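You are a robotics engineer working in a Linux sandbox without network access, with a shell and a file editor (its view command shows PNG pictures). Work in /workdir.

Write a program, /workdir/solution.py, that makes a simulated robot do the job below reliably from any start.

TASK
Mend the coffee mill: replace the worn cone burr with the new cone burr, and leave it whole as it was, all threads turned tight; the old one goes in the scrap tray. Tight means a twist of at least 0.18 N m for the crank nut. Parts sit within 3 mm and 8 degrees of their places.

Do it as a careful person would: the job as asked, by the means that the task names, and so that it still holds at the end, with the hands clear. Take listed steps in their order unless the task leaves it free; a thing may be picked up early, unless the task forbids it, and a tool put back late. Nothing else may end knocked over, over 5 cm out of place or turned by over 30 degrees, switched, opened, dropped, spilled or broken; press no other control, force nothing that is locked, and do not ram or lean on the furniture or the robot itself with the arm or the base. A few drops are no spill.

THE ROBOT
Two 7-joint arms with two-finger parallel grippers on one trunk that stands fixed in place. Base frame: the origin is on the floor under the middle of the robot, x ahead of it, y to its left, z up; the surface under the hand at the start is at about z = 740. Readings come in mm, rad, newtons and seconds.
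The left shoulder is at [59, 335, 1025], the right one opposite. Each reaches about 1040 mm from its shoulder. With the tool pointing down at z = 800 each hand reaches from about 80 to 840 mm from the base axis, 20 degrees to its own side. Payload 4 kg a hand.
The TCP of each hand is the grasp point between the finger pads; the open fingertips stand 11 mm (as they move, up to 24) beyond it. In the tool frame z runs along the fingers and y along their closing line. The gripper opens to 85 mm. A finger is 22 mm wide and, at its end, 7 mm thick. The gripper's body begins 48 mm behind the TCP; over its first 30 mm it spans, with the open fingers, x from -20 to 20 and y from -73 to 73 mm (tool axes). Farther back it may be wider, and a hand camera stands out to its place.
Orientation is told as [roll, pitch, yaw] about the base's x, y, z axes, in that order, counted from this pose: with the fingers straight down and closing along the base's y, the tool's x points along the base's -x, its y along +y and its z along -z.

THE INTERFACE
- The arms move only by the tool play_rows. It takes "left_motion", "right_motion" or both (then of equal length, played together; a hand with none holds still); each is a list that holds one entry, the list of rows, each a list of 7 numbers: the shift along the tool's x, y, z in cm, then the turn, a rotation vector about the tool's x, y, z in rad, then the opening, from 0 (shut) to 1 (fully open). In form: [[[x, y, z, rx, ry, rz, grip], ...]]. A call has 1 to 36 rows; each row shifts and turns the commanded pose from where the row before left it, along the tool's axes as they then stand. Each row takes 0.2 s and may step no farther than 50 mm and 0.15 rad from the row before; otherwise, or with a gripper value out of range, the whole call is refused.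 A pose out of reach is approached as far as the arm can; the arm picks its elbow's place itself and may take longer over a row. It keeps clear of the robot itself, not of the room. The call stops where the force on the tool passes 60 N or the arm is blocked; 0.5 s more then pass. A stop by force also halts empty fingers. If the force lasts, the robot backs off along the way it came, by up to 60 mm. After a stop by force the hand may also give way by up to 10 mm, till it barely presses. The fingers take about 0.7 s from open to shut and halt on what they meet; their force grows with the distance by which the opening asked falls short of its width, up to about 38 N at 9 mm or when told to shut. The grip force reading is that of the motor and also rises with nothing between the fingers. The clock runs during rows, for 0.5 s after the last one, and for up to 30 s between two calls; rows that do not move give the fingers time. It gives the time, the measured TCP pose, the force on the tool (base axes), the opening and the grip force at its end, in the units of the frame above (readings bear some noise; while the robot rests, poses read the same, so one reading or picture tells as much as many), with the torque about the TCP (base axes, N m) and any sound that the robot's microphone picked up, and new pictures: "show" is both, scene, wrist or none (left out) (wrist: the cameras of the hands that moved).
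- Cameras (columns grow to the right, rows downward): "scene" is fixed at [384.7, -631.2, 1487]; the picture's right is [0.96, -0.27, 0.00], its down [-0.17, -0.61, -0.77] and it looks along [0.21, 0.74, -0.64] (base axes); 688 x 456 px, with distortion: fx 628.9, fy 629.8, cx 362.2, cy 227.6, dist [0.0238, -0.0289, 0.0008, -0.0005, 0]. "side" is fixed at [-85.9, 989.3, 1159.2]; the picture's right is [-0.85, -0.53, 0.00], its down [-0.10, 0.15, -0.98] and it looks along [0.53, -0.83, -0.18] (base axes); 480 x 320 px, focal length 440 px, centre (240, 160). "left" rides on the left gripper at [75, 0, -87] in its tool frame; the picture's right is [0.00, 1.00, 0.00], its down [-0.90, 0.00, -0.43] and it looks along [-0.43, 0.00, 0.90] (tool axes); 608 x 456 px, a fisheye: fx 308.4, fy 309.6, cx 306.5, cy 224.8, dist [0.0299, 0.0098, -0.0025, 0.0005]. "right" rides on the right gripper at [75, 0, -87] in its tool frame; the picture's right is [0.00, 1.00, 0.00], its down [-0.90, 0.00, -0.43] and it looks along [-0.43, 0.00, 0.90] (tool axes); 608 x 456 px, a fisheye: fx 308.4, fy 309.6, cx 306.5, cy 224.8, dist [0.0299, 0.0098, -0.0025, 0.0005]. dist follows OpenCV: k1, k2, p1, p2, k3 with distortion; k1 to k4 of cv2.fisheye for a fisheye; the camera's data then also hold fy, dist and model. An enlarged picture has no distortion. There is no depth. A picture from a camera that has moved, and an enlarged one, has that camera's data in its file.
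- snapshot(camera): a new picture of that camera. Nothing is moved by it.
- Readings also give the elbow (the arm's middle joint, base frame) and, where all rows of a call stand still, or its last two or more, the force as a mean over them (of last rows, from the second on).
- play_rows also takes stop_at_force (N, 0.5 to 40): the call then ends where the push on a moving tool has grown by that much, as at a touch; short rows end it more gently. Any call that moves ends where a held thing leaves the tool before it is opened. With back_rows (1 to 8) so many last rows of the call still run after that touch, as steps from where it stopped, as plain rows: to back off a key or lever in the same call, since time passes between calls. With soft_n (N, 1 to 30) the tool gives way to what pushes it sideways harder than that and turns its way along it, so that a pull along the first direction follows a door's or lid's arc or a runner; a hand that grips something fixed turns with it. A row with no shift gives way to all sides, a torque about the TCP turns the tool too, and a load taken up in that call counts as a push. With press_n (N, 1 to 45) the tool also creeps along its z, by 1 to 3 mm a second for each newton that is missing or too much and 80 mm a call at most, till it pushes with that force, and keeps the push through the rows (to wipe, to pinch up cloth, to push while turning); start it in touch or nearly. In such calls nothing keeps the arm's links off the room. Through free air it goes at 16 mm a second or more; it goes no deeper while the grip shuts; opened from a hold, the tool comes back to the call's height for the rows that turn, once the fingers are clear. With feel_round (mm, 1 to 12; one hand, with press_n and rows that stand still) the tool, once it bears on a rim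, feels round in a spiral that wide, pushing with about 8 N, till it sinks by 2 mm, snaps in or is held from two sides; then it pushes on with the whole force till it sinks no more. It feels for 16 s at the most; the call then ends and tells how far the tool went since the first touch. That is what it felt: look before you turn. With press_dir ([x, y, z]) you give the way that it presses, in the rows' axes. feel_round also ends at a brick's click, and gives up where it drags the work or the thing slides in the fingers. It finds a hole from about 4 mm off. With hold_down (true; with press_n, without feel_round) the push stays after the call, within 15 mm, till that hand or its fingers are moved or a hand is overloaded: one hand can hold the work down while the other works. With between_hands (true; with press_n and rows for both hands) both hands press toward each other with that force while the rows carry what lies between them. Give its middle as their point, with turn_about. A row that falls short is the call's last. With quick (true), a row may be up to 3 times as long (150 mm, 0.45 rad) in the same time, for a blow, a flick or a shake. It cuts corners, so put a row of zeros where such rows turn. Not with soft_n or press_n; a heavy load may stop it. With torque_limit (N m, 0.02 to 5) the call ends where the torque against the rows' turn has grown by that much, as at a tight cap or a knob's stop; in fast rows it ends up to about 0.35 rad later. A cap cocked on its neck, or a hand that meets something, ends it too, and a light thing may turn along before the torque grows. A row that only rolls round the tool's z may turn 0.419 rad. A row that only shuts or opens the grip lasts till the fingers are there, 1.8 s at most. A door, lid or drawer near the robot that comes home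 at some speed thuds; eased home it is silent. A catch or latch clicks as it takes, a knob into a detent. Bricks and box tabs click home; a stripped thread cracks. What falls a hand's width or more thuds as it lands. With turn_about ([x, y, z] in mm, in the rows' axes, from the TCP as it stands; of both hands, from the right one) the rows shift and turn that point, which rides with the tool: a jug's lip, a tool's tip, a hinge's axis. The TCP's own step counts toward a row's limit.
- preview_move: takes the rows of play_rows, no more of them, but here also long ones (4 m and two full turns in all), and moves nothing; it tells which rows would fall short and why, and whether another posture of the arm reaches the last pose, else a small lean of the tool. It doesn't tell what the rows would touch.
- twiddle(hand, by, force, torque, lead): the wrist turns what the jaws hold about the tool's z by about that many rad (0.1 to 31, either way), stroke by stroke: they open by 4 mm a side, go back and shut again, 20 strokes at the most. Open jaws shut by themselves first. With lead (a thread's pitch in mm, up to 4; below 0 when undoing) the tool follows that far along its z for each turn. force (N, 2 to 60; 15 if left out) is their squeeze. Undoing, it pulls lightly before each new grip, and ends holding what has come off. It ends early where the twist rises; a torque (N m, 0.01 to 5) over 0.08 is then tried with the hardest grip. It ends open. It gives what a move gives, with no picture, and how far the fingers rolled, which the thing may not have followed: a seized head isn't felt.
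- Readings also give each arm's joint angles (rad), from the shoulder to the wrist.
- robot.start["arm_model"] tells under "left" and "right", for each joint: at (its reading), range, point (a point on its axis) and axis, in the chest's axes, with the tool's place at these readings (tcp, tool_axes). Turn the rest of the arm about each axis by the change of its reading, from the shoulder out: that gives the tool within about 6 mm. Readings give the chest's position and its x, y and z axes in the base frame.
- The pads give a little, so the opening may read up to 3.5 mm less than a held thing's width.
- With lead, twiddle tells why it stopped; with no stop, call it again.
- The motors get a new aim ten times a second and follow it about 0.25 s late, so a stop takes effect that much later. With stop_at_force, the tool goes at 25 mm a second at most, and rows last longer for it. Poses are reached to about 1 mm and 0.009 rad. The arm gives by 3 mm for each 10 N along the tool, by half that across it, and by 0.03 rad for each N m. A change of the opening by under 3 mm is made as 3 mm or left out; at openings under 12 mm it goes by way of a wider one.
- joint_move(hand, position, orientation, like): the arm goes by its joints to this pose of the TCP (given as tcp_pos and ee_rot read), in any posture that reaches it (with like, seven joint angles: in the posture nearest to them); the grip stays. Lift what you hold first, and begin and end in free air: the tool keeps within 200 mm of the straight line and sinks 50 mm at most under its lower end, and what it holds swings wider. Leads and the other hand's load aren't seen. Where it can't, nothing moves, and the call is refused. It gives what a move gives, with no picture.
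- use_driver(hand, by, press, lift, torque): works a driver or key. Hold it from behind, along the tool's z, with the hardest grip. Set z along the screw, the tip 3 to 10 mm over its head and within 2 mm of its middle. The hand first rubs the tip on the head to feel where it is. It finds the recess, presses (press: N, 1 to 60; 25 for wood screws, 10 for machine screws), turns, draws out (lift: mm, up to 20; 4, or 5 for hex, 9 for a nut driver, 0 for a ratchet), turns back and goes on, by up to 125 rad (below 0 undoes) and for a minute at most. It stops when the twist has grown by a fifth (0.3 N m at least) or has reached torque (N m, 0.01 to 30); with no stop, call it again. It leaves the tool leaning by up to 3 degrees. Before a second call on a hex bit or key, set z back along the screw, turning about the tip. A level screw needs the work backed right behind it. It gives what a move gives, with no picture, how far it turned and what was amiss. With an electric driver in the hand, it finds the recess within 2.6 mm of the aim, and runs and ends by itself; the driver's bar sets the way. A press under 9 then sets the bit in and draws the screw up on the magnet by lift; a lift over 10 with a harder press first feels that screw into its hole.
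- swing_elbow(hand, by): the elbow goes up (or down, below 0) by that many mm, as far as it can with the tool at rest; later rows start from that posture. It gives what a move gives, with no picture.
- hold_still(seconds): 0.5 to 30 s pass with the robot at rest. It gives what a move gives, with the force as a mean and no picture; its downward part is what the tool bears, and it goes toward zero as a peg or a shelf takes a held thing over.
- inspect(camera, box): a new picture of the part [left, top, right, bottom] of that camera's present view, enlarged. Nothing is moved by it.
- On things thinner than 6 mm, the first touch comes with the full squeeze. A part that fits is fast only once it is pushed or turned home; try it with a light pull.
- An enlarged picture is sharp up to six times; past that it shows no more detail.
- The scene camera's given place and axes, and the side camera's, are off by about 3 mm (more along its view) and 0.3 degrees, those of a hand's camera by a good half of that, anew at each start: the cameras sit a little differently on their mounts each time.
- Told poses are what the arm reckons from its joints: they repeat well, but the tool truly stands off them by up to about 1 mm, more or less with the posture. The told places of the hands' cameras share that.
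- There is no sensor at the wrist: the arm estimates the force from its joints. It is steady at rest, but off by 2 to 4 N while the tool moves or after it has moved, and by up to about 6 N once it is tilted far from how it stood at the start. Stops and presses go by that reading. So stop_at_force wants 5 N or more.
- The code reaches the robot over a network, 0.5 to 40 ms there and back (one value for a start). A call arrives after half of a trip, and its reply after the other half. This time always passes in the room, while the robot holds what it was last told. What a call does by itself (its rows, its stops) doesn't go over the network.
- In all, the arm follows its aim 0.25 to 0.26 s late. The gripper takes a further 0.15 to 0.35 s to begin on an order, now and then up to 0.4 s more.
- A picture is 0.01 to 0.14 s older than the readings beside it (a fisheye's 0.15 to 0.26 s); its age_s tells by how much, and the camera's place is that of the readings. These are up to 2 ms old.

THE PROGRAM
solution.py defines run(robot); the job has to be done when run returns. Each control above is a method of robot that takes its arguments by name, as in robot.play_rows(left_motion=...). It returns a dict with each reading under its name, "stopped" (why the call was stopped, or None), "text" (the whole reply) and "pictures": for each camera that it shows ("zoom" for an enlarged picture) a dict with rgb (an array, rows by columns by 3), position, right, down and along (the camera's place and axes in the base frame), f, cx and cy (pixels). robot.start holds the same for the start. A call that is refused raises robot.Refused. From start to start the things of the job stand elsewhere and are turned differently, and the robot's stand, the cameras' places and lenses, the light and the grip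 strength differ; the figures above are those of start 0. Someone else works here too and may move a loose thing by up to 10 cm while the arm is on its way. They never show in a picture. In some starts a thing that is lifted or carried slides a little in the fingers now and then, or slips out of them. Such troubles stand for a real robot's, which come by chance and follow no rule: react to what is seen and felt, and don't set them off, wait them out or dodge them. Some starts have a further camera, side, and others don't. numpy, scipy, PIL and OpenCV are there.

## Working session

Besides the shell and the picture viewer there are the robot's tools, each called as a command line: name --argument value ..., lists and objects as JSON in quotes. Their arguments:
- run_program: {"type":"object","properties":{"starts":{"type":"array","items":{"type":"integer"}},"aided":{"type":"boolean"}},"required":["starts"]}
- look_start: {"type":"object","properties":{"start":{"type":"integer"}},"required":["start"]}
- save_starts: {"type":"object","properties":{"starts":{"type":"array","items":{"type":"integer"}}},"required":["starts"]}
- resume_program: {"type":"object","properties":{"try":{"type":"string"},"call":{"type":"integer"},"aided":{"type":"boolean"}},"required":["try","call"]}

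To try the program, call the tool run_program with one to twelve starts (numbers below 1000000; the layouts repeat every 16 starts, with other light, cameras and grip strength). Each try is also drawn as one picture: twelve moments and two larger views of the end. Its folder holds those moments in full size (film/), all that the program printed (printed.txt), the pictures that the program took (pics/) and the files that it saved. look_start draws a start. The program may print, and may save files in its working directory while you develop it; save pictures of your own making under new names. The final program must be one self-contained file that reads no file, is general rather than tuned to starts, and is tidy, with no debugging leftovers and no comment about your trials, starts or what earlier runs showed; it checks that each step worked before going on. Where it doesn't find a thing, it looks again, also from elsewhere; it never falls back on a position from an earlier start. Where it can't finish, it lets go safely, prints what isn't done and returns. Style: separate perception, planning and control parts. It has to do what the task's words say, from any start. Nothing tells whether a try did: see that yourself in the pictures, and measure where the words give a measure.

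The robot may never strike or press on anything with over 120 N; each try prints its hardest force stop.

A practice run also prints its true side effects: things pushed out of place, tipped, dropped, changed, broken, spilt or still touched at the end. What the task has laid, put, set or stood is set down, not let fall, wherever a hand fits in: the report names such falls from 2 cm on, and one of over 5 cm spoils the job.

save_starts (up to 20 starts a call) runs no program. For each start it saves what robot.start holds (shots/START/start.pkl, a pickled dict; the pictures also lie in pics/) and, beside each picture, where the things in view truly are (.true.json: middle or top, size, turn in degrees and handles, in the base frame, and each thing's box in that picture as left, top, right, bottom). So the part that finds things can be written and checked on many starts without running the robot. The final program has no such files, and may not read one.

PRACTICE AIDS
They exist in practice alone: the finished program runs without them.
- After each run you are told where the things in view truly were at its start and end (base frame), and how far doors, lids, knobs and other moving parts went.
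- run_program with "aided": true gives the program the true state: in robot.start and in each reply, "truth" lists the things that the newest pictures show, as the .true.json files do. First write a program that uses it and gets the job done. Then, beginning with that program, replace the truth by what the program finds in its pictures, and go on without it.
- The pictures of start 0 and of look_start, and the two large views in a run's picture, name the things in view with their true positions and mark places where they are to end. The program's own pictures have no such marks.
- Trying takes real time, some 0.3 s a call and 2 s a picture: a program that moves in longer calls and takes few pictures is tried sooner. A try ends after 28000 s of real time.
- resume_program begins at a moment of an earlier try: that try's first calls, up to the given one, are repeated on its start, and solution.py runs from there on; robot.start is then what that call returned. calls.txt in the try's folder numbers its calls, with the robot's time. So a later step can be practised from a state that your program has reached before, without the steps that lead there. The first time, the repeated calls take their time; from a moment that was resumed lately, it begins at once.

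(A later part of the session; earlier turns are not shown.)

```bash
cd /workdir; cat src/a_geometry.py src/b_edges.py src/c_parts.py
```

```text
import collections
import copy
import functools
import itertools
from dataclasses import dataclass, replace
from typing import NamedTuple

import cv2
import numpy as np
from scipy.optimize import least_squares
from scipy.spatial.transform import Rotation

UP = np.array([0.0, 0.0, 1.0])


def wrap(angle, period=2 * np.pi):
    return (angle + period / 2) % period - period / 2


def direction(azimuth):
    return np.array([np.cos(azimuth), np.sin(azimuth), 0.0])


def azimuth_of(vector):
    return float(np.arctan2(vector[1], vector[0]))


def at_height(point, z):
    return np.array([point[0], point[1], z], float)


def level_distance(a, b):
    return float(np.hypot(a[0] - b[0], a[1] - b[1]))


def turn(vector):
    return Rotation.from_rotvec(vector).as_matrix()


class Attitude(NamedTuple):
    """How a hand is turned: where its camera side faces, how far its fingers lean that way, how it rolls sideways."""
    heading: float
    lean: float
    roll: float = 0.0

    @classmethod
    def of(cls, axes, near_heading):
        heading = near_heading + wrap(azimuth_of(axes[:, 1]) + np.pi / 2 - near_heading)
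        return cls(heading, float(np.arctan2(axes[2, 0], -axes[2, 2])), float(-np.arcsin(axes[2, 1])))

    @property
    def axes(self):
        return (turn(UP * self.heading) @ turn([self.roll, 0.0, 0.0]) @ turn([0.0, -self.lean, 0.0])
                @ np.diag([1.0, -1.0, -1.0]))


class Pose:
    """Where a part stands: the middle of its foot, its turn about the vertical, its tilt (a rotation vector)."""

    def __init__(self, foot, yaw=0.0, tilt=(0.0, 0.0, 0.0), quality=0.0):
        self.foot, self.yaw, self.tilt = np.array(foot, float), yaw, np.array(tilt, float)
        self.quality = quality

    @property
    def axes(self):
        return turn(self.tilt) @ turn(UP * self.yaw)

    def place(self, points):
        return self.foot + np.asarray(points, float) @ self.axes.T


def quality_of(pose):
    return pose.quality


class Outline:
    """The edges of a part: circles (radius, height) and straight lines (two ends).

    A silhouette is matched to the outermost edge near it, any other outline to the strongest."""

    def __init__(self, circles=(), lines=(), silhouette=False):
        self.circles, self.silhouette = circles, silhouette
        points, tangents = [], []
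        angles = np.linspace(0, 2 * np.pi, 120, endpoint=False)
        outward = np.stack([np.cos(angles), np.sin(angles), 0 * angles], -1)
        for radius, height in circles:
            points.append(outward * radius + UP * height)
            tangents.append(np.cross(UP, outward))
        for first, last in lines:
            along = np.subtract(last, first)
            points.append(np.linspace(first, last, 40))
            tangents.append(np.tile(along / np.linalg.norm(along), (40, 1)))
        self.points, self.tangents = np.concatenate(points), np.concatenate(tangents)

    def placed(self, pose):
        axes = pose.axes
        return pose.foot + self.points @ axes.T, self.tangents @ axes.T


class View:
    """A picture with its camera model."""

    def __init__(self, picture):
        self.rgb = picture["rgb"].astype(np.float32)
        self.smooth = cv2.GaussianBlur(self.rgb, (0, 0), 1.0)
        self.axes = np.array([picture["right"], picture["down"], picture["along"]], float)
        self.origin = np.array(picture["position"], float)
        self.focal = np.array([picture["f"], picture.get("fy", picture["f"])])
        self.middle = np.array([picture["cx"], picture["cy"]])
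        self.fisheye = picture["dist"] if picture.get("model") == "fisheye" else None

    def in_frame(self, origin, axes):
        view = copy.copy(self)
        view.origin, view.axes = axes.T @ (self.origin - origin), self.axes @ axes
        return view

    def project(self, points):
        local = (np.asarray(points, float) - self.origin) @ self.axes.T
        if self.fisheye is None:
            return local[..., :2] / local[..., 2:] * self.focal + self.middle
        radius = np.maximum(np.hypot(local[..., 0], local[..., 1]), 1e-9)
        angle = np.arctan2(radius, local[..., 2])
        bent = angle * np.polyval([*self.fisheye[::-1], 1.0], angle ** 2)
        return local[..., :2] * (bent / radius)[..., None] * self.focal + self.middle

    def cast(self, points, level):
        """The places on a level plane that these points hide."""
        return self.origin + (points - self.origin) * (self.origin[2] - level) / (self.origin[2] - points[..., 2:])

    def pixel_size(self, point):
        return np.linalg.norm(point - self.origin) / self.focal[0]

    def sample(self, points, image=None, border=cv2.BORDER_REPLICATE):
        """The colours at a two-dimensional array of points."""
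        pixels = self.project(points).astype(np.float32)
        image = self.smooth if image is None else image
        return cv2.remap(image, pixels[..., 0], pixels[..., 1], cv2.INTER_LINEAR, borderMode=border)

    def plan(self, centre, cells, cell):
        """A level plane through centre, 2 * cells + 1 cells wide; columns run along x, rows along y."""
        blur = 0.4 * cell / self.pixel_size(centre)
        image = cv2.GaussianBlur(self.rgb, (0, 0), blur) if blur > 0.5 else self.rgb
        return self.sample(level_grid(centre, cells, cell), image)


def level_grid(centre, cells, cell):
    steps = np.arange(-cells, cells + 1) * cell
    return np.stack(np.broadcast_arrays(centre[0] + steps[None, :], centre[1] + steps[:, None], centre[2]), -1)


def edge_directions(image, faint=3.0):
    """Each pixel's edge direction as a doubled-angle vector, about 1 long on a clear edge."""
    image = cv2.GaussianBlur(image, (0, 0), 0.8)
    gx, gy = (np.atleast_3d(cv2.Sobel(image, cv2.CV_32F, *order)) / 8 for order in ((1, 0), (0, 1)))
    xx, yy, xy = (gx * gx).sum(-1), (gy * gy).sum(-1), (gx * gy).sum(-1)
    return np.stack([xx - yy, 2 * xy], -1) / (xx + yy + faint ** 2)[..., None]


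def search_level(view, outline, centre, reach, cell, yaws=(0.0,), count=1):
    """The best poses of an upright part whose foot is level with centre and within reach of it."""
    span = int(round(reach / cell))
    half = int(np.linalg.norm(outline.points[:, :2], axis=1).max() / cell) + 3
    layers = {height: edge_directions(view.plan(centre + UP * height, half + span, cell))
              for height in np.unique(outline.points[:, 2])}
    scores = np.zeros((len(yaws), 2 * span + 1, 2 * span + 1))
    for score, yaw in zip(scores, yaws):
        points, tangents = outline.placed(Pose((0, 0, 0), yaw))
        columns, rows = np.round(points[:, :2].T / cell).astype(int) + half
        doubled = 2 * np.arctan2(tangents[:, 1], tangents[:, 0])
        wanted = -np.stack([np.cos(doubled), np.sin(doubled)], -1) / len(points)
        for height, edges in layers.items():
            pattern, mine = np.zeros((2 * half + 1, 2 * half + 1, 2), np.float32), outline.points[:, 2] == height
            np.add.at(pattern, (rows[mine], columns[mine]), wanted[mine])
            score += cv2.matchTemplate(edges, cv2.GaussianBlur(pattern, (0, 0), 0.55), cv2.TM_CCORR)
    grid, found = level_grid(centre, span, cell), []
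    for _ in range(count):
        layer, row, column = np.unravel_index(scores.argmax(), scores.shape)
        found.append(Pose(grid[row, column], float(yaws[layer]), quality=float(scores.max())))
        scores[:, np.linalg.norm(grid - grid[row, column], axis=-1) < 8 * cell] = -1
    return found


def search_poses(view, outline, poses, slack):
    """The one of poses at which the outline lies best on the picture's edges, give or take slack mm."""
    points, tangents = (np.array(item) for item in zip(*(outline.placed(pose) for pose in poses)))
    pixels = max(slack / view.pixel_size(points.mean((0, 1))), 1.0)
    edges = edge_directions(cv2.GaussianBlur(view.rgb, (0, 0), 0.6 * pixels), 3.0 / pixels)
    run = view.project(points + 0.1 * tangents) - view.project(points)
    doubled = 2 * np.arctan2(run[..., 1], run[..., 0])
    seen = view.sample(points, edges, cv2.BORDER_CONSTANT)
    scores = -(seen[..., 0] * np.cos(doubled) + seen[..., 1] * np.sin(doubled)).mean(1)
    best = poses[int(scores.argmax())]
    return Pose(best.foot, best.yaw, best.tilt, float(scores.max()))


def fit_outline(view, outline, pose, free="xy", windows=(0.9, 0.45, 0.3)):
    """Lays the outline onto the picture's edges. free names what may change: x, y, z, w (yaw), a and b (tilt).

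    The quality is the share of the outline that lies on an edge."""
    chosen = ["xyzwab".index(letter) for letter in free]
    state = np.array([*pose.foot, pose.yaw, *pose.tilt[:2]])
    scale = max(1.0, view.pixel_size(pose.foot) / 0.2)

    def pose_of(values):
        state[chosen] = values
        return Pose(state[:3], state[3], (state[4], state[5], 0.0))

    def misses(values, rays):
        points, tangents = outline.placed(pose_of(values))
        across = np.cross(rays, tangents)
        return ((points - view.origin) * across).sum(-1) / np.linalg.norm(across, axis=-1) / scale

    for window in windows:
        pose = pose_of(state[chosen])
        points, tangents = outline.placed(pose)
        normals = np.cross(tangents, view.origin - points)
        normals /= np.linalg.norm(normals, axis=-1, keepdims=True)
        steps = np.linspace(-window, window, 25) * scale
        profiles = view.sample(points[:, None] + normals[:, None] * steps[None, :, None])
        slopes = np.linalg.norm(np.gradient(profiles, steps, axis=1), axis=-1)
        peaks = slopes.argmax(1)
        if outline.silhouette:
            crests = (slopes > np.roll(slopes, 1, 1)) & (slopes >= np.roll(slopes, -1, 1))
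            peaks = (np.arange(len(steps)) * (crests & (slopes > 0.3 * slopes.max(1, keepdims=True)))).argmax(1)
        clear = (peaks > 0) & (peaks < len(steps) - 1) & (slopes.max(1) * view.pixel_size(pose.foot) > 1.5)
        if clear.sum() < 12:
            return pose
        rays = points + normals * steps[peaks][:, None] - view.origin
        result = least_squares(lambda values: misses(values, rays)[clear], state[chosen],
                               loss="cauchy", f_scale=window / 4, x_scale=np.array([1, 1, 1, 0.03, 0.03, 0.03])[chosen])
        state[chosen] = result.x
    pose = pose_of(state[chosen])
    pose.quality = float((np.abs(result.fun) < 0.15).sum() / len(points))
    return pose


def rectangle(half_x, half_y, height, corner=8.0):
    a, b = half_x - corner, half_y - corner
    return [((half_x, -b, height), (half_x, b, height)), ((a, half_y, height), (-a, half_y, height)),
            ((-half_x, b, height), (-half_x, -b, height)), ((-a, -half_y, height), (a, -half_y, height))]


def strip(first, last, half_width, height):
    return [((first, -half_width, height), (last, -half_width, height)),
            ((last, half_width, height), (first, half_width, height))]


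def box(xs, ys, zs):
    return np.array(list(itertools.product(xs, ys, zs)), float)


def turned(*profile, at=0.0):
    """The points of a convex solid of revolution with this profile of (radius, height)."""
    ring = np.array([direction(angle) for angle in np.linspace(0, 2 * np.pi, 36, endpoint=False)])
    return np.concatenate([ring * radius + (at, 0.0, height) for radius, height in profile])


BENCH = 740.0
PLATE_TOP = 75.0
SHAFT_TOP = 164.0
TRAY_FLOOR = 4.0
LEAN = 0.66


class Grip(NamedTuple):
    """How to take a resting part: across width, with the fingertips depth under a point of the part."""
    point: tuple
    depth: float
    width: float


@dataclass(frozen=True, eq=False)
class Part:
    """A part of the mill, in its own frame: the origin under its middle hole, z along the shaft."""
    name: str
    seat: float  # height of its foot over the bench when it is fitted
    solid: list  # convex pieces
    grips: dict  # by each tilt about its own x at which it can rest
    outline: Outline  # edges of its top
    underside: tuple = ()  # radii of the edges under its foot
    redness: tuple = (0.0, 1.4)  # range of red over green in its colour
    match: float = 0.5  # share of the outline that a picture has to show
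    lean: float = LEAN  # of the hand that holds it
    bar: Outline = None  # edges that show its yaw
    period: float = 0.0  # of its yaw, if that matters

    def points(self):
        return np.concatenate(self.solid)

    @property
    def middle(self):
        return (self.points.min(0) + self.points.max(0)) / 2

    @property
    def radius(self):
        return np.ptp(self.points[:, 0]) / 2

    @property
    def face(self):
        return self.outline.points[:, 2].max()

    def pieces(self, pose):
        return [pose.place(piece) for piece in self.solid]

    def is_round(self, tilt):
        return self is not CRANK and tilt % np.pi == 0


NUT = Part("crank nut", 154, [turned((13, 0), (13, 14.5), (8, 17.7), (2, 19))],
           {0.0: Grip((0, 0, 8), 4.5, 26), np.pi / 2: Grip((0, 0, 15), 10, 26), np.pi: Grip((0, 0, 5), 8, 26)},
           Outline([(12.7, 14.5)]), underside=(12.3, 5.3), redness=(1.2, 9.0), match=0.15, lean=0.0)
CRANK = Part("crank", 144, [turned((11, 0), (11, 10)), box((0, 88), (-7, 7), (0, 7)),
                            turned((6, 8), (11, 15), (13, 23), (11.5, 31), (7, 38), at=82)],
             {0.0: Grip((82, 0, 23), 11, 26), 1.34: Grip((82, 0, 28), 9.5, 26), -1.34: Grip((82, 0, 28), 9.5, 26)},
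             Outline([(5.42, 10), (10.32, 10), (11.08, 9.3)]),
             bar=Outline(lines=strip(16, 62, 7.0, 8), silhouette=True), period=2 * np.pi)
HOPPER = Part("hopper", 86, [turned((30, 0), (30, 10)), turned((30, 10), (45, 40)), turned((10, 38), (10, 58))],
              {0.0: Grip((0, 0, 50), 7.5, 20), 1.22: Grip((0, 0, 55), 6, 20), 2.67: Grip((0, 0, 3), 5, 60)},
              Outline([(5.84, 58), (9.17, 58), (9.93, 57.3), (44.7, 40)]), underside=(29.5,), redness=(1.0, 9.0), match=0.4,
              bar=Outline(lines=strip(14, 41, 5.0, 38) + strip(-41, -14, 5.0, 38), silhouette=True), period=np.pi)
RING = Part("ring burr", 66, [turned((28, 0), (28, 28))],
            {0.0: Grip((0, 0, 20), 8, 56), np.pi / 2: Grip((0, 0, 21), 8, 56), np.pi: Grip((0, 0, 8), 8, 56)},
            Outline([(20.15, 28), (27.08, 28), (28.08, 27.2)]), underside=(27.08, 19.5))
NEW = Part("new cone burr", 66, [turned((17, 0), (17, 2), (8, 26)), turned((8, 26), (8, 39), (7, 40))],
           {0.0: Grip((0, 0, 34), 6, 16), 1.81: Grip((0, 0, 35), 6, 19)},
           Outline([(4.39, 40), (7.09, 40)]), match=0.7)
WORN = replace(NEW, name="worn cone burr", redness=(1.28, 9.0))


class Resting(Pose):
    """The pose of a part that rests with its middle over spot, tilted about its own x."""

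    def __init__(self, part, spot, yaw, tilt, quality=0.0):
        super().__init__((0, 0, 0), yaw, direction(yaw) * tilt, quality)
        self.spot, self.rest_tilt = spot, tilt
        self.foot = spot - at_height(self.place(part.middle), self.place(part.points)[:, 2].min())


MILL_SOLID = [box((-68, 68), (-68, 68), (0, 10)), box((-62, 62), (-62, 62), (0, PLATE_TOP)),
              turned((4, 0), (4, SHAFT_TOP))]
TRAY_SOLID = ([box((-50, 50), (-42, 42), (0, TRAY_FLOOR))]
              + [box((-50, 50), (side * 39, side * 42), (0, 20)) for side in (1, -1)]
              + [box((side * 47, side * 50), (-42, 42), (0, 20)) for side in (1, -1)])
SHAFT = Outline([(3.02, SHAFT_TOP), (3.98, SHAFT_TOP - 1)])
HOPPER_RIM = Outline([(45, 126)], silhouette=True)
MILL_WITH_HOPPER = Outline([(45, 126)], rectangle(62.1, 62.1, PLATE_TOP), silhouette=True)
MILL_BARE = Outline([(30, PLATE_TOP)], rectangle(62.1, 62.1, PLATE_TOP), silhouette=True)
TRAY = Outline(lines=rectangle(50, 42.5, 20))
OPEN_PADS = Outline(lines=[((x0, side * y0, z0), (x1, side * y1, z1)) for side in (1, -1)
                           for x0, y0, z0, x1, y1, z1 in [(-11, 43.05, -24, -11, 43.05, 5),
                                                          (-7, 42.6, 10.65, 5, 42.6, 10.65),
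                                                          (11, 44.6, -24, 11, 44.6, 5),
                                                          (11, 49.8, -24, 11, 49.8, -2),
                                                          (11, 45.3, -26, 11, 49.0, -26)]])


class Setback(Exception):
    """A step did not work."""
```

```bash
cd /workdir; cat src/e_planning.py src/f_control.py
```

```text
WRIST, FOREARM, UPPER_ARM = 309.5, 314.3, 420.8
ARM_SPAN = (310.0, 732.0)
WRIST_BEND = 1.83
TRUNK_CLEARANCE = 245.0
TRAVEL_HEIGHT = 235.0
LEANS = (-0.6, -0.3, 0.0, 0.33, LEAN, 1.0)
AWKWARD = 500.0


def fingertip(width):
    """How far beyond the TCP the fingers end at this opening."""
    return 57.15 * np.sqrt(1 - ((width / 2 - 4.6) / 57.15) ** 2) - 33.0


def lowest_corner(width, axes):
    return np.array([-11.0 * np.sign(round(axes[2, 0], 1)), 0.0, fingertip(width)])


@functools.cache
def hand_shape(width):
    """Points on the back and the front of a hand that is open around this width, in the tool frame."""
    fingers = width / 2 + 8
    body = [(fingertip(width), -11, 11, fingers + 8), (0, -12, 12, fingers + 14), (-20, -16, 16, fingers + 30),
            (-45, -20, 20, 73), (-75, -38, 38, 73), (-120, -50, 50, 50), (-WRIST, -55, 55, 55)]
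    camera = [(-65, 60, 90, 25), (-110, 60, 100, 25)]
    slices = [between for run in (body, camera) for first, last in zip(run, run[1:])
              for between in np.linspace(first, last, min(2 + int(first[0] - last[0]) // 15, 7))]
    return np.array([(x, y, z) for z, back, front, half in slices for x in (back, front)
                     for y in np.linspace(-half, half, 9)])


def overreach(shoulder, tcp, attitude):
    """By how many mm the wrist would be too far out, too near to the shoulder or the trunk, or bent too far back."""
    fingers = attitude.axes[:, 2]
    wrist = tcp - WRIST * fingers
    span = np.linalg.norm(wrist - shoulder, axis=-1)
    leeway = np.arccos(np.clip((span ** 2 + FOREARM ** 2 - UPPER_ARM ** 2) / (2 * span * FOREARM), -1, 1))
    bend = np.arccos((wrist - shoulder) @ fingers / span) - leeway
    excesses = (ARM_SPAN[0] - span, span - ARM_SPAN[1], TRUNK_CLEARANCE - np.hypot(wrist[..., 0], wrist[..., 1]),
                (bend - WRIST_BEND) * WRIST)
    return np.maximum(excesses, 0).sum(0)


def upright_ceiling(shoulder, point):
    """The highest place over point for the TCP with the tool straight down."""
    return shoulder[2] - WRIST + np.sqrt(max(ARM_SPAN[1] ** 2 - level_distance(shoulder, point) ** 2, 0.0))


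def look_down(shoulder, camera, point):
    """The TCP and the attitude, within reach if possible, that put the hand's camera at point."""
    outward = azimuth_of(point - shoulder)
    attitudes = [Attitude(outward + askew, lean) for askew in np.arange(-1.5, 1.51, 0.25) for lean in (0.0, 0.33, LEAN)]
    best = min(attitudes, key=lambda attitude: overreach(shoulder, point - attitude.axes @ camera, attitude)
               + abs(attitude.heading - outward) + abs(attitude.lean - 0.33))
    return point - best.axes @ camera, best


@dataclass
class Hold:
    """How a part sits in the hand: its foot in the tool frame, the lean at which it is upright, its yaw to the hand."""
    part: Part
    width: float
    offset: np.ndarray
    lean: float
    twist: float

    @classmethod
    def planned(cls, part, pose, heading, lean=None, tilt=0.0):
        grip, lean = part.grips[tilt], part.lean if lean is None else lean
        axes = turn(pose.tilt) @ Attitude(heading, lean).axes
        tip = pose.axes @ grip.point - UP * grip.depth
        return cls(part, grip.width, lowest_corner(grip.width, axes) - axes.T @ tip, lean, pose.yaw - heading)

    def tool(self, pose):
        """The TCP and the attitude that bring the part to pose."""
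        heading = pose.yaw - self.twist
        axes = turn(pose.tilt) @ Attitude(heading, self.lean).axes
        return pose.foot - axes @ self.offset, Attitude.of(axes, heading)


def ways_to_take(part, pose, outward):
    """The holds on a resting part with which it can be turned about its own x, each with the pose it is meant for."""
    tilt = pose.rest_tilt
    yaws = np.arange(0, np.pi, 0.2) if part.is_round(tilt) else [pose.yaw]
    for yaw, side, lean in itertools.product(yaws, (1, -1), LEANS):
        if lean * side * np.sin(tilt) < 0.01:
            meant = Resting(part, pose.spot, yaw, tilt)
            heading = outward + wrap(yaw - side * np.pi / 2 - outward)
            yield Hold.planned(part, meant, heading, lean + side * tilt, tilt), meant


def righted(tilt):
    """The tilt that is left when the hand has swung a part toward upright."""
    return np.sign(tilt) * max(abs(tilt) - (LEANS[-1] - LEANS[0]), 0.0)


def can_right(hold, tilt):
    return LEANS[0] - 0.01 < hold.lean - np.sin(hold.twist) * righted(tilt) < LEANS[-1] + 0.01


class BenchMap:
    """How high things stand on the bench; whatever is neither bare bench nor known counts as tall."""

    CELL, CELLS, TALL = 4.0, 130, 130.0

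    def __init__(self, view, level, obstacles, harmless):
        self.centre = np.array([450.0, 0.0, level])
        plan = (self.centre, self.CELLS, self.CELL)
        self.grid, bare = level_grid(*plan), bare_bench(view, *plan)
        known = cv2.dilate(draw(view, [obstacles + harmless], *plan), np.ones((3, 3))) > 0
        tops = np.float32(~bare & ~known) * self.TALL
        for piece in sorted(obstacles, key=lambda piece: piece[:, 2].max()):
            cv2.fillConvexPoly(tops, cv2.convexHull(self.cells(piece)), piece[:, 2].max() - level + 2)
        self.tops = cv2.dilate(tops, np.ones((3, 3)))
        self.room = cv2.distanceTransform(np.uint8(bare & (tops == 0)), cv2.DIST_L2, 5) * self.CELL

    def cells(self, points):
        cells = np.round((points - self.centre)[..., :2] / self.CELL).astype(np.int32) + self.CELLS
        return np.clip(cells, 0, 2 * self.CELLS)

    def look_up(self, layer, points):
        cells = self.cells(points)
        return layer[cells[..., 1], cells[..., 0]]

    def awkwardness(self, shoulder, hold, pose):
        """The cost of having the hand on a part at pose: things in its way, reach, wrist twist."""
        tcp, attitude = hold.tool(pose)
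        shape = tcp[..., None, :] + hand_shape(hold.width) @ attitude.axes.T
        overlap = np.maximum(self.look_up(self.tops, shape) + self.centre[2] - shape[..., 2], 0)
        raised = tcp + UP * (self.centre[2] + TRAVEL_HEIGHT - tcp[..., 2:])
        strain = overreach(shoulder, tcp - UP * 15, attitude) + overreach(shoulder, raised, attitude)
        outward = np.arctan2(tcp[..., 1] - shoulder[1], tcp[..., 0] - shoulder[0])
        return (25 * np.minimum(overlap.max(-1), 25) + 0.5 * overlap.sum(-1) + 200 * strain
                + 120 * wrap(attitude.heading - outward) ** 2)

    def parking(self, shoulder, holds, start, tilt=0.0):
        """A free place near start where a part can be set down with the first of holds and taken with the others."""
        part, choices = holds[0].part, []
        spots = self.grid[::3, ::3].reshape(-1, 3)
        spots = spots[self.look_up(self.room, spots) > part.radius + 12]
        if not len(spots):
            raise Setback(f"there is no free place for the {part.name}")
        ways = start + (spots - start)[:, None] * np.linspace(0, 1, 16)[:, None]
        lengths = np.linalg.norm((spots - start)[:, :2], axis=-1)
        costs = (10 * np.maximum(part.radius + 40 - self.look_up(self.room, spots), 0)
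                 + lengths * (0.5 + (self.look_up(self.tops, ways) > 0).mean(1)))
        for heading in np.arange(-2.4, 2.41, 0.2):
            poses = Resting(part, spots, heading + holds[0].twist, tilt)
            total = costs + sum(self.awkwardness(shoulder, hold, poses) for hold in holds) / len(holds)
            choices.append((total.min(), Resting(part, spots[total.argmin()], poses.yaw, tilt)))
        cost, pose = min(choices, key=lambda choice: choice[0])
        note("parking", part.name, pose.spot, pose.yaw - holds[0].twist, tilt, cost)
        return pose

class Hand:
    """One arm, moved by the place of its TCP and its attitude."""

    PLAIN_POSTURE = [0.35, 0.45, 0.0, 1.3, 0.0, 1.4, -0.35]

    def __init__(self, robot, side):
        self.robot, self.side, self.reply = robot, side, robot.start
        self.shoulder = np.add(robot.start["chest position"], robot.start["arm_model"][side]["point"][1])
        self.opening, self.load = 85.0, 0.0
        self.adopt_upright()

    def read(self, key):
        return self.reply[f"{self.side}_{key}"]

    @property
    def tcp(self):
        return np.array(self.read("tcp_pos"), float)

    @property
    def axes(self):
        return Rotation.from_euler("xyz", self.read("ee_rot")).as_matrix() @ np.diag([-1.0, 1.0, -1.0])

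    def outward(self, point):
        return azimuth_of(point - self.shoulder)

    def adopt(self):
        """Takes the measured pose as the commanded one, after the robot has changed that by itself."""
        self.aim, self.aim_axes = self.tcp, self.axes
        measured = Attitude.of(self.axes, self.attitude.heading)
        if np.abs(np.subtract(measured, self.attitude)).max() > 0.03:
            self.attitude = measured

    def adopt_upright(self):
        """As adopt, reading from the last joint how far round the upright hand is wound."""
        wound = self.read("joint angles")[6] * (-1 if self.side == "left" else 1)
        self.attitude = Attitude.of(self.axes, self.outward(self.tcp) + wound)
        self.adopt()

    def unfold(self):
        """Brings an arm whose shoulder or forearm is wound far round into the plain posture."""
        if np.abs(self.read("joint angles"))[[0, 4]].max() > 1.5:
            self.travel(self.aim + UP * 60, self.attitude, np.linspace(0.2, 1, 5))
            place = [480.0, float(np.sign(self.shoulder[1]) * 180), 1080.0]
            self.reply = self.robot.joint_move(hand=self.side, position=place, orientation=[0.0, 0.0, np.pi],
                                               like=self.PLAIN_POSTURE)
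            self.adopt_upright()
            note("unfolded", self.read("joint angles"), list(self.attitude))

    def play(self, rows, **options):
        self.reply = self.robot.play_rows(**{f"{self.side}_motion": [rows]}, **options)
        if "left the tool" in (self.reply["stopped"] or "") or self.read("opening") < self.load - 8:
            self.load = 0.0
            self.adopt()
            raise Setback("a part slipped out of the fingers")

    def still_rows(self, count):
        return [[0.0] * 6 + [self.opening / 85]] * count

    def travel(self, tcp, attitude, shares, **options):
        """Plays the straight way to a pose; tells whether the pose was reached."""
        start, first, place, axes = self.aim, np.array(self.attitude), self.aim, self.aim_axes
        for batch in np.array_split(shares, 1 + len(shares) // 34):
            rows = []
            for share in batch:
                self.attitude = Attitude(*(first + (attitude - first) * share))
                next_place, next_axes = start + (tcp - start) * share, self.attitude.axes
                rotation = Rotation.from_matrix(axes.T @ next_axes).as_rotvec()
                rows.append([*map(float, axes.T @ (next_place - place) / 10), *map(float, rotation), self.opening / 85])
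                place, axes = next_place, next_axes
            self.play(rows + self.still_rows(2), **options)
            if self.reply["stopped"] or "out of reach" in self.reply["text"]:
                if "as much as was asked" not in (self.reply["stopped"] or ""): note("short", tcp, self.tcp - tcp, extra(self.reply)[:150], self.read("joint angles"))
                self.adopt()
                return not self.reply["stopped"] and np.linalg.norm(self.tcp - tcp) < 3
        error = self.tcp - tcp
        if np.linalg.norm(error) > 3:
            note("blocked", tcp, error, extra(self.reply)[:150], self.read("wrist_force"))
            self.aim, self.aim_axes = tcp, axes
            return False
        self.aim = tcp + 0.6 * error
        self.aim_axes = turn(0.6 * Rotation.from_matrix(self.axes @ axes.T).as_rotvec()) @ axes
        return True

    def move(self, tcp, attitude=None, opening=None):
        """A free move that starts and ends gently and leaves the hand at rest."""
        attitude = attitude or self.attitude
        self.opening = self.opening if opening is None else min(opening, 85.0)
        for _ in range(2):
            turning = np.linalg.norm(np.subtract(attitude, self.attitude))
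            count = int(np.ceil(max(2, np.linalg.norm(tcp - self.aim) / 26, turning / 0.08)))
            if self.travel(tcp, attitude, (1 - np.cos(np.pi * np.arange(1, count + 1) / count)) / 2):
                return
            if self.reply["stopped"]:
                raise Setback(f"a move was stopped: {self.reply['stopped']}")
        raise Setback("a pose was not reached")

    def feel(self, tcp, force=7.0, step=5.0):
        """A slow straight move that ends at a touch; tells whether it went all the way."""
        count = int(np.ceil(max(1, np.linalg.norm(tcp - self.aim) / step)))
        return self.travel(tcp, self.attitude, np.arange(1, count + 1) / count, stop_at_force=force)

    def feel_round(self):
        """Pushes down lightly and circles until the held thing sinks in."""
        self.play(self.still_rows(3), press_n=8, feel_round=3, press_dir=[*map(float, self.axes.T @ -UP)])
        note("text", "feel_round", extra(self.reply)[:150])
        self.adopt()

    def grip(self, opening):
        self.opening, self.load = min(opening, 85.0), 0.0
        self.play(self.still_rows(1))

    def twiddle(self, **options):
        """Turns what is between the fingers; gives how far they rolled and why they stopped."""
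        self.reply = self.robot.twiddle(hand=self.side, **options)
        self.adopt_upright()
        self.load = 0.0
        self.opening = 0.0 if self.read("gripper_force") > 10 else min(self.read("opening"), 85.0)
        note("twiddle", self.tcp, self.read("opening"), extra(self.reply))
        return self.reply["fingers rolled"], self.reply["stopped"] or ""


class Eye:
    """The camera on a hand."""

    def __init__(self, hand):
        self.hand, self.lens = hand, None

    def calibrate(self):
        """Finds where the camera sits on the hand from how the fully open pads appear."""
        picture = self.hand.robot.snapshot(camera=self.hand.side)["pictures"][self.hand.side]
        self.lens = View(picture).in_frame(self.hand.tcp, self.hand.axes)
        shifts = [Pose(shift) for shift in itertools.product(np.arange(-7.0, 7.1), repeat=3)]
        pads = search_poses(self.lens, OPEN_PADS, shifts, 0.6)
        pads = fit_outline(self.lens, OPEN_PADS, pads, "xyz", (0.5, 0.4, 0.3))
        note("calibrate", pads.foot, pads.quality)
        if pads.quality > 0.7:
            self.lens.origin = self.lens.origin - pads.foot
        return pads.quality > 0.7

    def placed(self, picture):
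        view = View(picture)
        view.origin = self.hand.tcp + self.hand.axes @ self.lens.origin
        return view

    def overview(self):
        return self.placed(self.hand.robot.snapshot(camera=self.hand.side)["pictures"][self.hand.side])

    def close_up(self, point, radius):
        local = self.hand.axes.T @ (point - self.hand.tcp)
        size = np.array(self.lens.rgb.shape[1::-1])
        half = np.clip(radius / self.lens.pixel_size(local), 50, size.min() / 2 - 1)
        middle = np.clip(self.lens.project(local), half, size - half)
        box = [int(value) for value in (*(middle - half), *(middle + half))]
        return self.placed(self.hand.robot.inspect(camera=self.hand.side, box=box)["pictures"]["zoom"])

    def locate(self, part, expected, reach, any_height=False, any_turn=False, check_colour=False):
        """The pose of an upright part within reach of the expected one, or None."""
        radius = np.abs(part.outline.points[:, 0]).max()
        view = self.close_up(expected.foot + UP * part.face, max(radius + 7, 22) + reach)
        pose = measure_part(view, part, expected, reach, any_height)
        if pose.quality < part.match or check_colour and not has_colour_of(view, part, pose):
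            return None
        if part is RING and is_ring_upturned(view, pose.foot):
            return None
        if part.bar:
            view = self.close_up(pose.foot + UP * part.face, 70)
            pose = measure_turn(view, part, pose, None if any_turn else expected.yaw)
        return pose

    def recognise(self, part, spot, reach, others, **hints):
        """The likeliest resting pose of a part within reach of spot."""
        view = self.close_up(spot + UP * 12, 1.5 * part.radius + reach)
        pose = recognise(view, part, spot, reach, others, **hints)
        if pose.quality > 0.35:
            pose = recognise(view, part, pose.spot, 6, others, **hints)
        if part is RING and part.is_round(pose.rest_tilt):
            pose = Resting(part, pose.spot, 0.0, np.pi * is_ring_upturned(view, pose.spot), pose.quality)
        note("recognise", part.name, spot, pose.spot, np.degrees(pose.yaw), np.degrees(pose.rest_tilt), pose.quality, redness(view, part, pose))
        return pose
```

```bash
cd /workdir; sed -n 1,350p src/g_job.py
```

```text
class Scout:
    """Finds things with the camera of the working hand and keeps what is known of them."""

    VANTAGES = [(0.0, 0.0), (0.0, LEAN), (-130.0, 0.33), (130.0, 0.33)]

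    def __init__(self, robot):
        self.hands = [Hand(robot, side) for side in ("left", "right")]
        self.eyes = {}
        self.hand = self.first_hand = self.mill = self.tray = self.spare = self.bench = None
        self.level = BENCH
        self.fitted = [WORN, RING, HOPPER, CRANK, NUT]
        self.loose, self.laid_axes, self.turns, self.first_views = {}, {}, {}, []

    @property
    def eye(self):
        return self.eyes[self.hand]

    def use_hand(self, hand):
        """Makes this the working hand and takes the other one out of its way."""
        if hand is self.hand:
            return
        idle = next(other for other in self.hands if other is not hand)
        if idle is self.hand:
            self.go_high(0.0, 0.0)
        idle.move(np.array([420.0, 520.0 * np.sign(idle.shoulder[1]), 1120.0]))
        self.hand = hand
        hand.unfold()
        if hand not in self.eyes:
            self.eyes[hand] = Eye(hand)
            for sideways in (0.0, -120.0, 120.0):
                self.go_high(sideways, LEAN)
                if self.eye.calibrate():
                    break

    def nearest_hand(self, point):
        return min(self.hands, key=lambda hand: level_distance(hand.shoulder, point))

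    def rise(self):
        """Takes the hand up, clear of everything on the bench."""
        hand = self.hand
        if hand.aim[2] < self.level + TRAVEL_HEIGHT - 10:
            place = at_height(hand.aim, self.level + TRAVEL_HEIGHT)
            for _ in range(10):
                if np.linalg.norm(place - WRIST * hand.axes[:, 2] - hand.shoulder) > ARM_SPAN[1] - 5:
                    place -= direction(hand.outward(place)) * 5
            hand.move(place)

    def go_high(self, sideways, lean):
        self.rise()
        self.hand.unfold()
        place = np.array([480.0, sideways, self.level + 320])
        self.hand.move(place, Attitude(0.0, lean), None if self.hand.load else 85.0)

    def approach(self, tcp, attitude, opening):
        """Brings the empty hand to a pose from above."""
        hand = self.hand
        if level_distance(hand.aim, tcp) > 30 or np.abs(np.subtract(attitude, hand.attitude)).max() > 0.3:
            self.rise()
            hand.move(at_height(tcp, max(tcp[2], self.level + TRAVEL_HEIGHT)), attitude, opening)
        hand.move(tcp, attitude, opening)

    def hover(self, point, height, heading, lean=LEAN, opening=85.0):
        """Brings the fingertips of the empty hand to this height over point."""
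        attitude = Attitude(heading, lean)
        tip = attitude.axes @ lowest_corner(20.0, attitude.axes)
        self.approach(at_height(point, self.level + height) - tip, attitude, opening)

    def vantages(self, first=0):
        """Pictures of the bench from one place after another."""
        for sideways, lean in self.VANTAGES[first:]:
            self.go_high(sideways, lean)
            yield self.eye.overview()

    def seat_of(self, part):
        return Pose(self.mill.foot + UP * part.seat, self.mill.yaw + self.turns.get(part, 0.0))

    def known_parts(self):
        """The convex pieces of all parts whose places are known."""
        places = {part: self.seat_of(part) for part in self.fitted} | self.loose
        return [piece for part, pose in places.items() for piece in part.pieces(pose)]

    def mill_pieces(self):
        return [self.mill.place(piece) for piece in MILL_SOLID]

    def is_over_tray(self, point):
        inside = (point - self.tray.foot) @ self.tray.axes
        return abs(inside[0]) < 40 and abs(inside[1]) < 32

    def map_bench(self, wanted=()):
        """Maps all that stands on the bench but the wanted pieces."""
        obstacles = self.known_parts() + self.mill_pieces() + [self.tray.place(piece) for piece in TRAY_SOLID]
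        self.bench = BenchMap(next(self.vantages()), self.level, obstacles, list(wanted))

    def mill_outline(self):
        return MILL_WITH_HOPPER if HOPPER in self.fitted else MILL_BARE

    def see_mill(self, foot):
        """Measures the mill from straight above foot; gives the picture, or None if the mill is not there."""
        if self.mill is None or level_distance(foot, self.hand.shoulder) > 850:
            self.use_hand(self.nearest_hand(foot))
        self.hover(foot, 205, self.hand.outward(foot))
        view = self.eye.close_up(at_height(foot, self.level + 100), 105)
        pose = measure_mill(view, self.mill_outline(), foot, 35)
        if pose is None:
            return None
        if self.mill is None:
            self.level = pose.foot[2]
        else:
            pose.yaw = self.mill.yaw + wrap(pose.yaw - self.mill.yaw, np.pi / 2)
        self.mill = Pose(at_height(pose.foot, self.level), pose.yaw)
        return view

    def spot_mill(self):
        """Likely places of the mill, the likeliest first."""
        for view in self.vantages(1):
            for pose in search_level(view, self.mill_outline(), np.array([600.0, 0.0, self.level]), 240, 2.0,
                                     np.radians(np.arange(0, 90, 3)), count=3):
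                if pose.quality > 0.4 and level_distance(self.nearest_hand(pose.foot).shoulder, pose.foot) < 800:
                    yield pose.foot

    def find_mill(self):
        """Measures the mill where it was or else wherever it is now; gives the picture from above."""
        for foot in itertools.chain([self.mill.foot] if self.mill else [], self.spot_mill()):
            view = self.see_mill(foot)
            if view and level_distance(foot, self.mill.foot) > 8:
                view = self.see_mill(self.mill.foot)
            if view:
                return view
        raise Setback("the mill was not found")

    def see_shaft(self):
        foot = measure_shaft(self.eye.close_up(self.mill.foot + UP * SHAFT_TOP, 22), self.mill.foot)
        if foot is None:
            raise Setback("the shaft is not where it was")
        self.mill.foot = foot

    def find_tray(self):
        for view in self.vantages():
            pose = find_tray(view, np.array([500.0, 0.0, self.level]), 280)
            if pose:
                self.tray = pose
                return
        raise Setback("the scrap tray was not found")

    def find_spare(self):
        """Looks over the whole bench for the new burr."""
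        for view in self.vantages():
            for guess in search_level(view, NEW.outline, np.array([500.0, -80.0, self.level]), 400, 1.0, count=5):
                pose = self.eye.locate(NEW, guess, 8, check_colour=True)
                if pose:
                    self.spare = self.loose[NEW] = pose
                    return
        raise Setback(f"the {NEW.name} was not found")

    def sight_on_mill(self, part):
        """The likeliest poses of a part on the mill's plate and on the rim of the topmost part."""
        self.find_mill()
        heights, top = [PLATE_TOP], self.fitted[-1:]
        if top == [RING] and part in (HOPPER, NUT) or top == [HOPPER] and part is CRANK:
            heights.append(top[0].seat + max(top[0].outline.circles)[1])
        for height in heights:
            spot = self.mill.foot + UP * height
            others = [piece for piece in self.known_parts() + self.mill_pieces() if piece[:, 2].max() > spot[2] + 2]
            pose = self.eye.recognise(part, spot, 60, others)
            pose.quality -= 0.1
            yield pose

    def sight_on_bench(self, part):
        """The likeliest poses of a part wherever the bench has changed, seen from one place after another."""
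        others = self.known_parts()
        whole_mill = self.mill_pieces() + [piece for top in (HOPPER, CRANK) for piece in top.pieces(self.seat_of(top))]
        for before, view in zip(self.first_views, self.vantages()):
            changes = Changes(before, view, self.level, NEW.pieces(self.spare), others + whole_mill)
            poses = [self.eye.recognise(part, spot + UP * TRAY_FLOOR * self.is_over_tray(spot), part.radius + 12, others)
                     for spot in changes.spots(part.radius)]
            note("cover", part.name, [changes.cover(part.pieces(pose)) for pose in poses])
            yield [pose for pose in poses if changes.cover(part.pieces(pose)) > 0.3]

    def look_closer(self, part, pose):
        """Recognises a part on the bench again, from straight above."""
        self.use_hand(self.nearest_hand(pose.spot) if abs(pose.spot[1]) > 200 else self.hand)
        self.approach(*look_down(self.hand.shoulder, self.eye.lens.origin, at_height(pose.spot, self.level + 335)), 85.0)
        return self.eye.recognise(part, pose.spot, 14, self.known_parts(), likely_axis=self.laid_axes.get(part, 0 * UP))

    def find_stray(self, part):
        """Looks for a part that may lie anyhow on the mill or the bench; gives its resting pose, or None."""
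        self.use_hand(self.first_hand)
        on_mill, on_bench = list(self.sight_on_mill(part)), []
        for poses in self.sight_on_bench(part):
            on_bench = sorted(on_bench + poses, key=quality_of, reverse=True)
            if any(pose.quality > 0.58 for pose in on_mill + on_bench):
                break
        closer = [self.look_closer(part, pose) for pose in on_bench[:1] if pose.quality > 0.4]
        best = max(on_mill + closer, key=quality_of)
        return best if best.quality > 0.47 else None

    def survey(self):
        self.use_hand(self.hands[0])
        view = self.find_mill()
        for part in (CRANK, HOPPER):
            self.turns[part] = measure_turn(view, part, self.seat_of(part)).yaw - self.mill.yaw
        self.first_hand, self.first_views = self.hand, list(self.vantages())
        self.find_tray()
        self.find_spare()


class Fitter(Scout):
    """Takes, carries, sets down and fits the parts."""

    PITCH = 1.25
    CRANK_SAG = 0.157
    TIGHT = 0.3

    def __init__(self, robot):
        super().__init__(robot)
        self.hold = self.presumed = None
        self.crank_lead = np.radians(4.0)
        self.attempts = collections.Counter()
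        self.chance = np.random.default_rng(0)

    def held_pose(self):
        hand, hold = self.hand, self.hold
        heading = Attitude.of(hand.axes, hand.attitude.heading).heading
        return Pose(hand.tcp + hand.axes @ hold.offset, heading + hold.twist)

    def cheapest(self, part, options, cost):
        """The option of least cost; the oftener the part has been tried, the more the choice is varied."""
        return min(options, key=lambda option: cost(option) + self.chance.uniform(0, 80 * self.attempts[part]))

    def close_on(self, hold, pose, slack=2.0):
        """Lowers the open hand round the part and shuts it."""
        hand, name = self.hand, hold.part.name
        tcp, attitude = hold.tool(pose)
        hand.move(at_height(tcp, hand.aim[2]), attitude, hold.width + 16)
        if not any(hand.feel(tcp, 8.0) for _ in range(3)) and hand.tcp[2] - tcp[2] > slack:
            raise Setback(f"something is in the way of the {name}")
        miss = (hand.axes.T @ (tcp - hand.tcp)) * (1, 0, 1)
        hand.grip(0.0)
        width = hand.read("opening") + 0.6
        note("grip", name, hand.read("opening"), hand.read("gripper_force"), hand.tcp - tcp)
        if abs(width - hold.width) > slack:
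            hand.grip(hold.width + 16)
            raise Setback(f"the {name} is not between the fingers")
        hand.load, self.hold = width, replace(hold, offset=hold.offset + miss)
        self.laid_axes.pop(hold.part, None)

    def carry(self, foot, yaw=None):
        """Takes the held part, upright, to foot."""
        yaw = self.hand.attitude.heading + self.hold.twist if yaw is None else yaw
        self.hand.move(*self.hold.tool(Pose(foot, yaw)))

    def lift_to(self, height, force=12.0):
        """Draws the held part straight up, stopping if it sticks."""
        hand = self.hand
        target = hand.aim + UP * max(self.level + height - self.held_pose().foot[2], 0.0)
        if not any(hand.feel(target, force) for _ in range(3)):
            raise Setback(f"the {self.hold.part.name} did not come off")

    def check_hold(self):
        """Measures how the part sits in the hand now."""
        hand, hold = self.hand, self.hold
        part, expected = hold.part, self.held_pose()
        fixed_axis = {NUT: 0, CRANK: 1}.get(part)
        pose = self.eye.locate(part, expected, 8, any_height=part is not NUT)
        if pose is None:
            raise Setback(f"the {part.name} has shifted in the fingers")
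        offset = hand.axes.T @ (pose.foot - hand.tcp)
        if fixed_axis is not None:
            ray = offset + hand.axes.T @ UP * part.face - self.eye.lens.origin
            offset += ray * (hold.offset - offset)[fixed_axis] / ray[fixed_axis]
        note("hold", part.name, turn(-UP * hand.attitude.heading) @ hand.axes @ (offset - hold.offset), np.degrees(pose.yaw - expected.yaw))
        hold.offset = offset
        hold.twist += wrap(pose.yaw - expected.yaw)

    def lower_to(self, pose, beyond=7.0):
        """Lowers the held part until it bears on something; tells how far over pose it ended."""
        hand, gap = self.hand, np.inf
        tcp, _ = self.hold.tool(pose)
        for _ in range(8):
            hand.feel(tcp - UP * beyond, 7.0, 3.5)
            before, gap = gap, hand.tcp[2] - tcp[2]
            note("lowered", self.hold.part.name, gap, hand.read("wrist_force"))
            if gap < 2.5 or before - gap < 1.5:
                break
        return gap

    def release(self):
        width, self.hold = self.hold.width, None
        self.hand.grip(width + 16)

    def set_down(self, pose):
        """Sets the held part on the bench or in the tray; it counts as loose once it is seen to stand there."""
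        hand, part = self.hand, self.hold.part
        tcp, attitude = self.hold.tool(pose)
        hand.move(at_height(tcp, hand.aim[2]), attitude)
        hand.move(tcp + UP * 45)
        if self.lower_to(pose, 15) > 12:
            raise Setback(f"something is in the way under the {part.name}")
        self.release()
        hand.move(hand.aim + UP * 45)
        if part is CRANK:
            hand.move(hand.aim - direction(attitude.heading) * 30)
        if pose.rest_tilt == 0 and (seen := self.eye.locate(part, pose, 8, any_turn=part is HOPPER)):
            self.loose[part] = seen
        else:
            self.laid_axes[part] = pose.axes[:, 2]

    def park(self, start, tilt=0.0, next_holds=()):
        self.set_down(self.bench.parking(self.hand.shoulder, [self.hold, *next_holds], start, tilt))

    def awkwardness(self, hold, pose):
        return self.bench.awkwardness(self.hand.shoulder, hold, pose)

    def mill_hold(self, hand, part):
        """How this hand holds the part at the mill."""
        seat, heading = self.seat_of(part), hand.outward(self.mill.foot)
        if part is CRANK:
            heading += wrap(seat.yaw + np.pi / 2 - heading, np.pi)
        return Hold.planned(part, seat, heading)

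    def hand_for(self, part):
        """The hand whose arm has to stretch less to hold the part at the mill."""
        def span(hand):
            tcp, attitude = self.mill_hold(hand, part).tool(self.seat_of(part))
            return np.linalg.norm(tcp - WRIST * attitude.axes[:, 2] - hand.shoulder) - 3 * (hand is self.first_hand)

        return min(self.hands, key=span)

    def fitting_yaw(self, hold, extra_turn=0.0):
        """The yaw with which the held part goes onto the shaft."""
        yaw = self.hand.outward(self.mill.foot) + hold.twist
        if hold.part.period:
            yaw += wrap(self.seat_of(hold.part).yaw + extra_turn - yaw, hold.part.period)
        return yaw

    def bench_hold(self, part, pose):
        """The best hold on a standing part with which it can be fitted."""
        def cost(hold):
            askew = self.fitting_yaw(hold) - hold.twist - self.hand.outward(self.mill.foot)
            return self.awkwardness(hold, pose) + 60 * askew ** 2

        outward = self.hand.outward(pose.foot)
        if part is CRANK:
            headings = [outward + wrap(pose.yaw - self.mill_hold(self.hand, part).twist - outward)]
        else:
            headings = outward + np.arange(-1.5, 1.51, 0.1)
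        return self.cheapest(part, [Hold.planned(part, pose, heading) for heading in headings], cost)

    def pick_from_bench(self, part):
```

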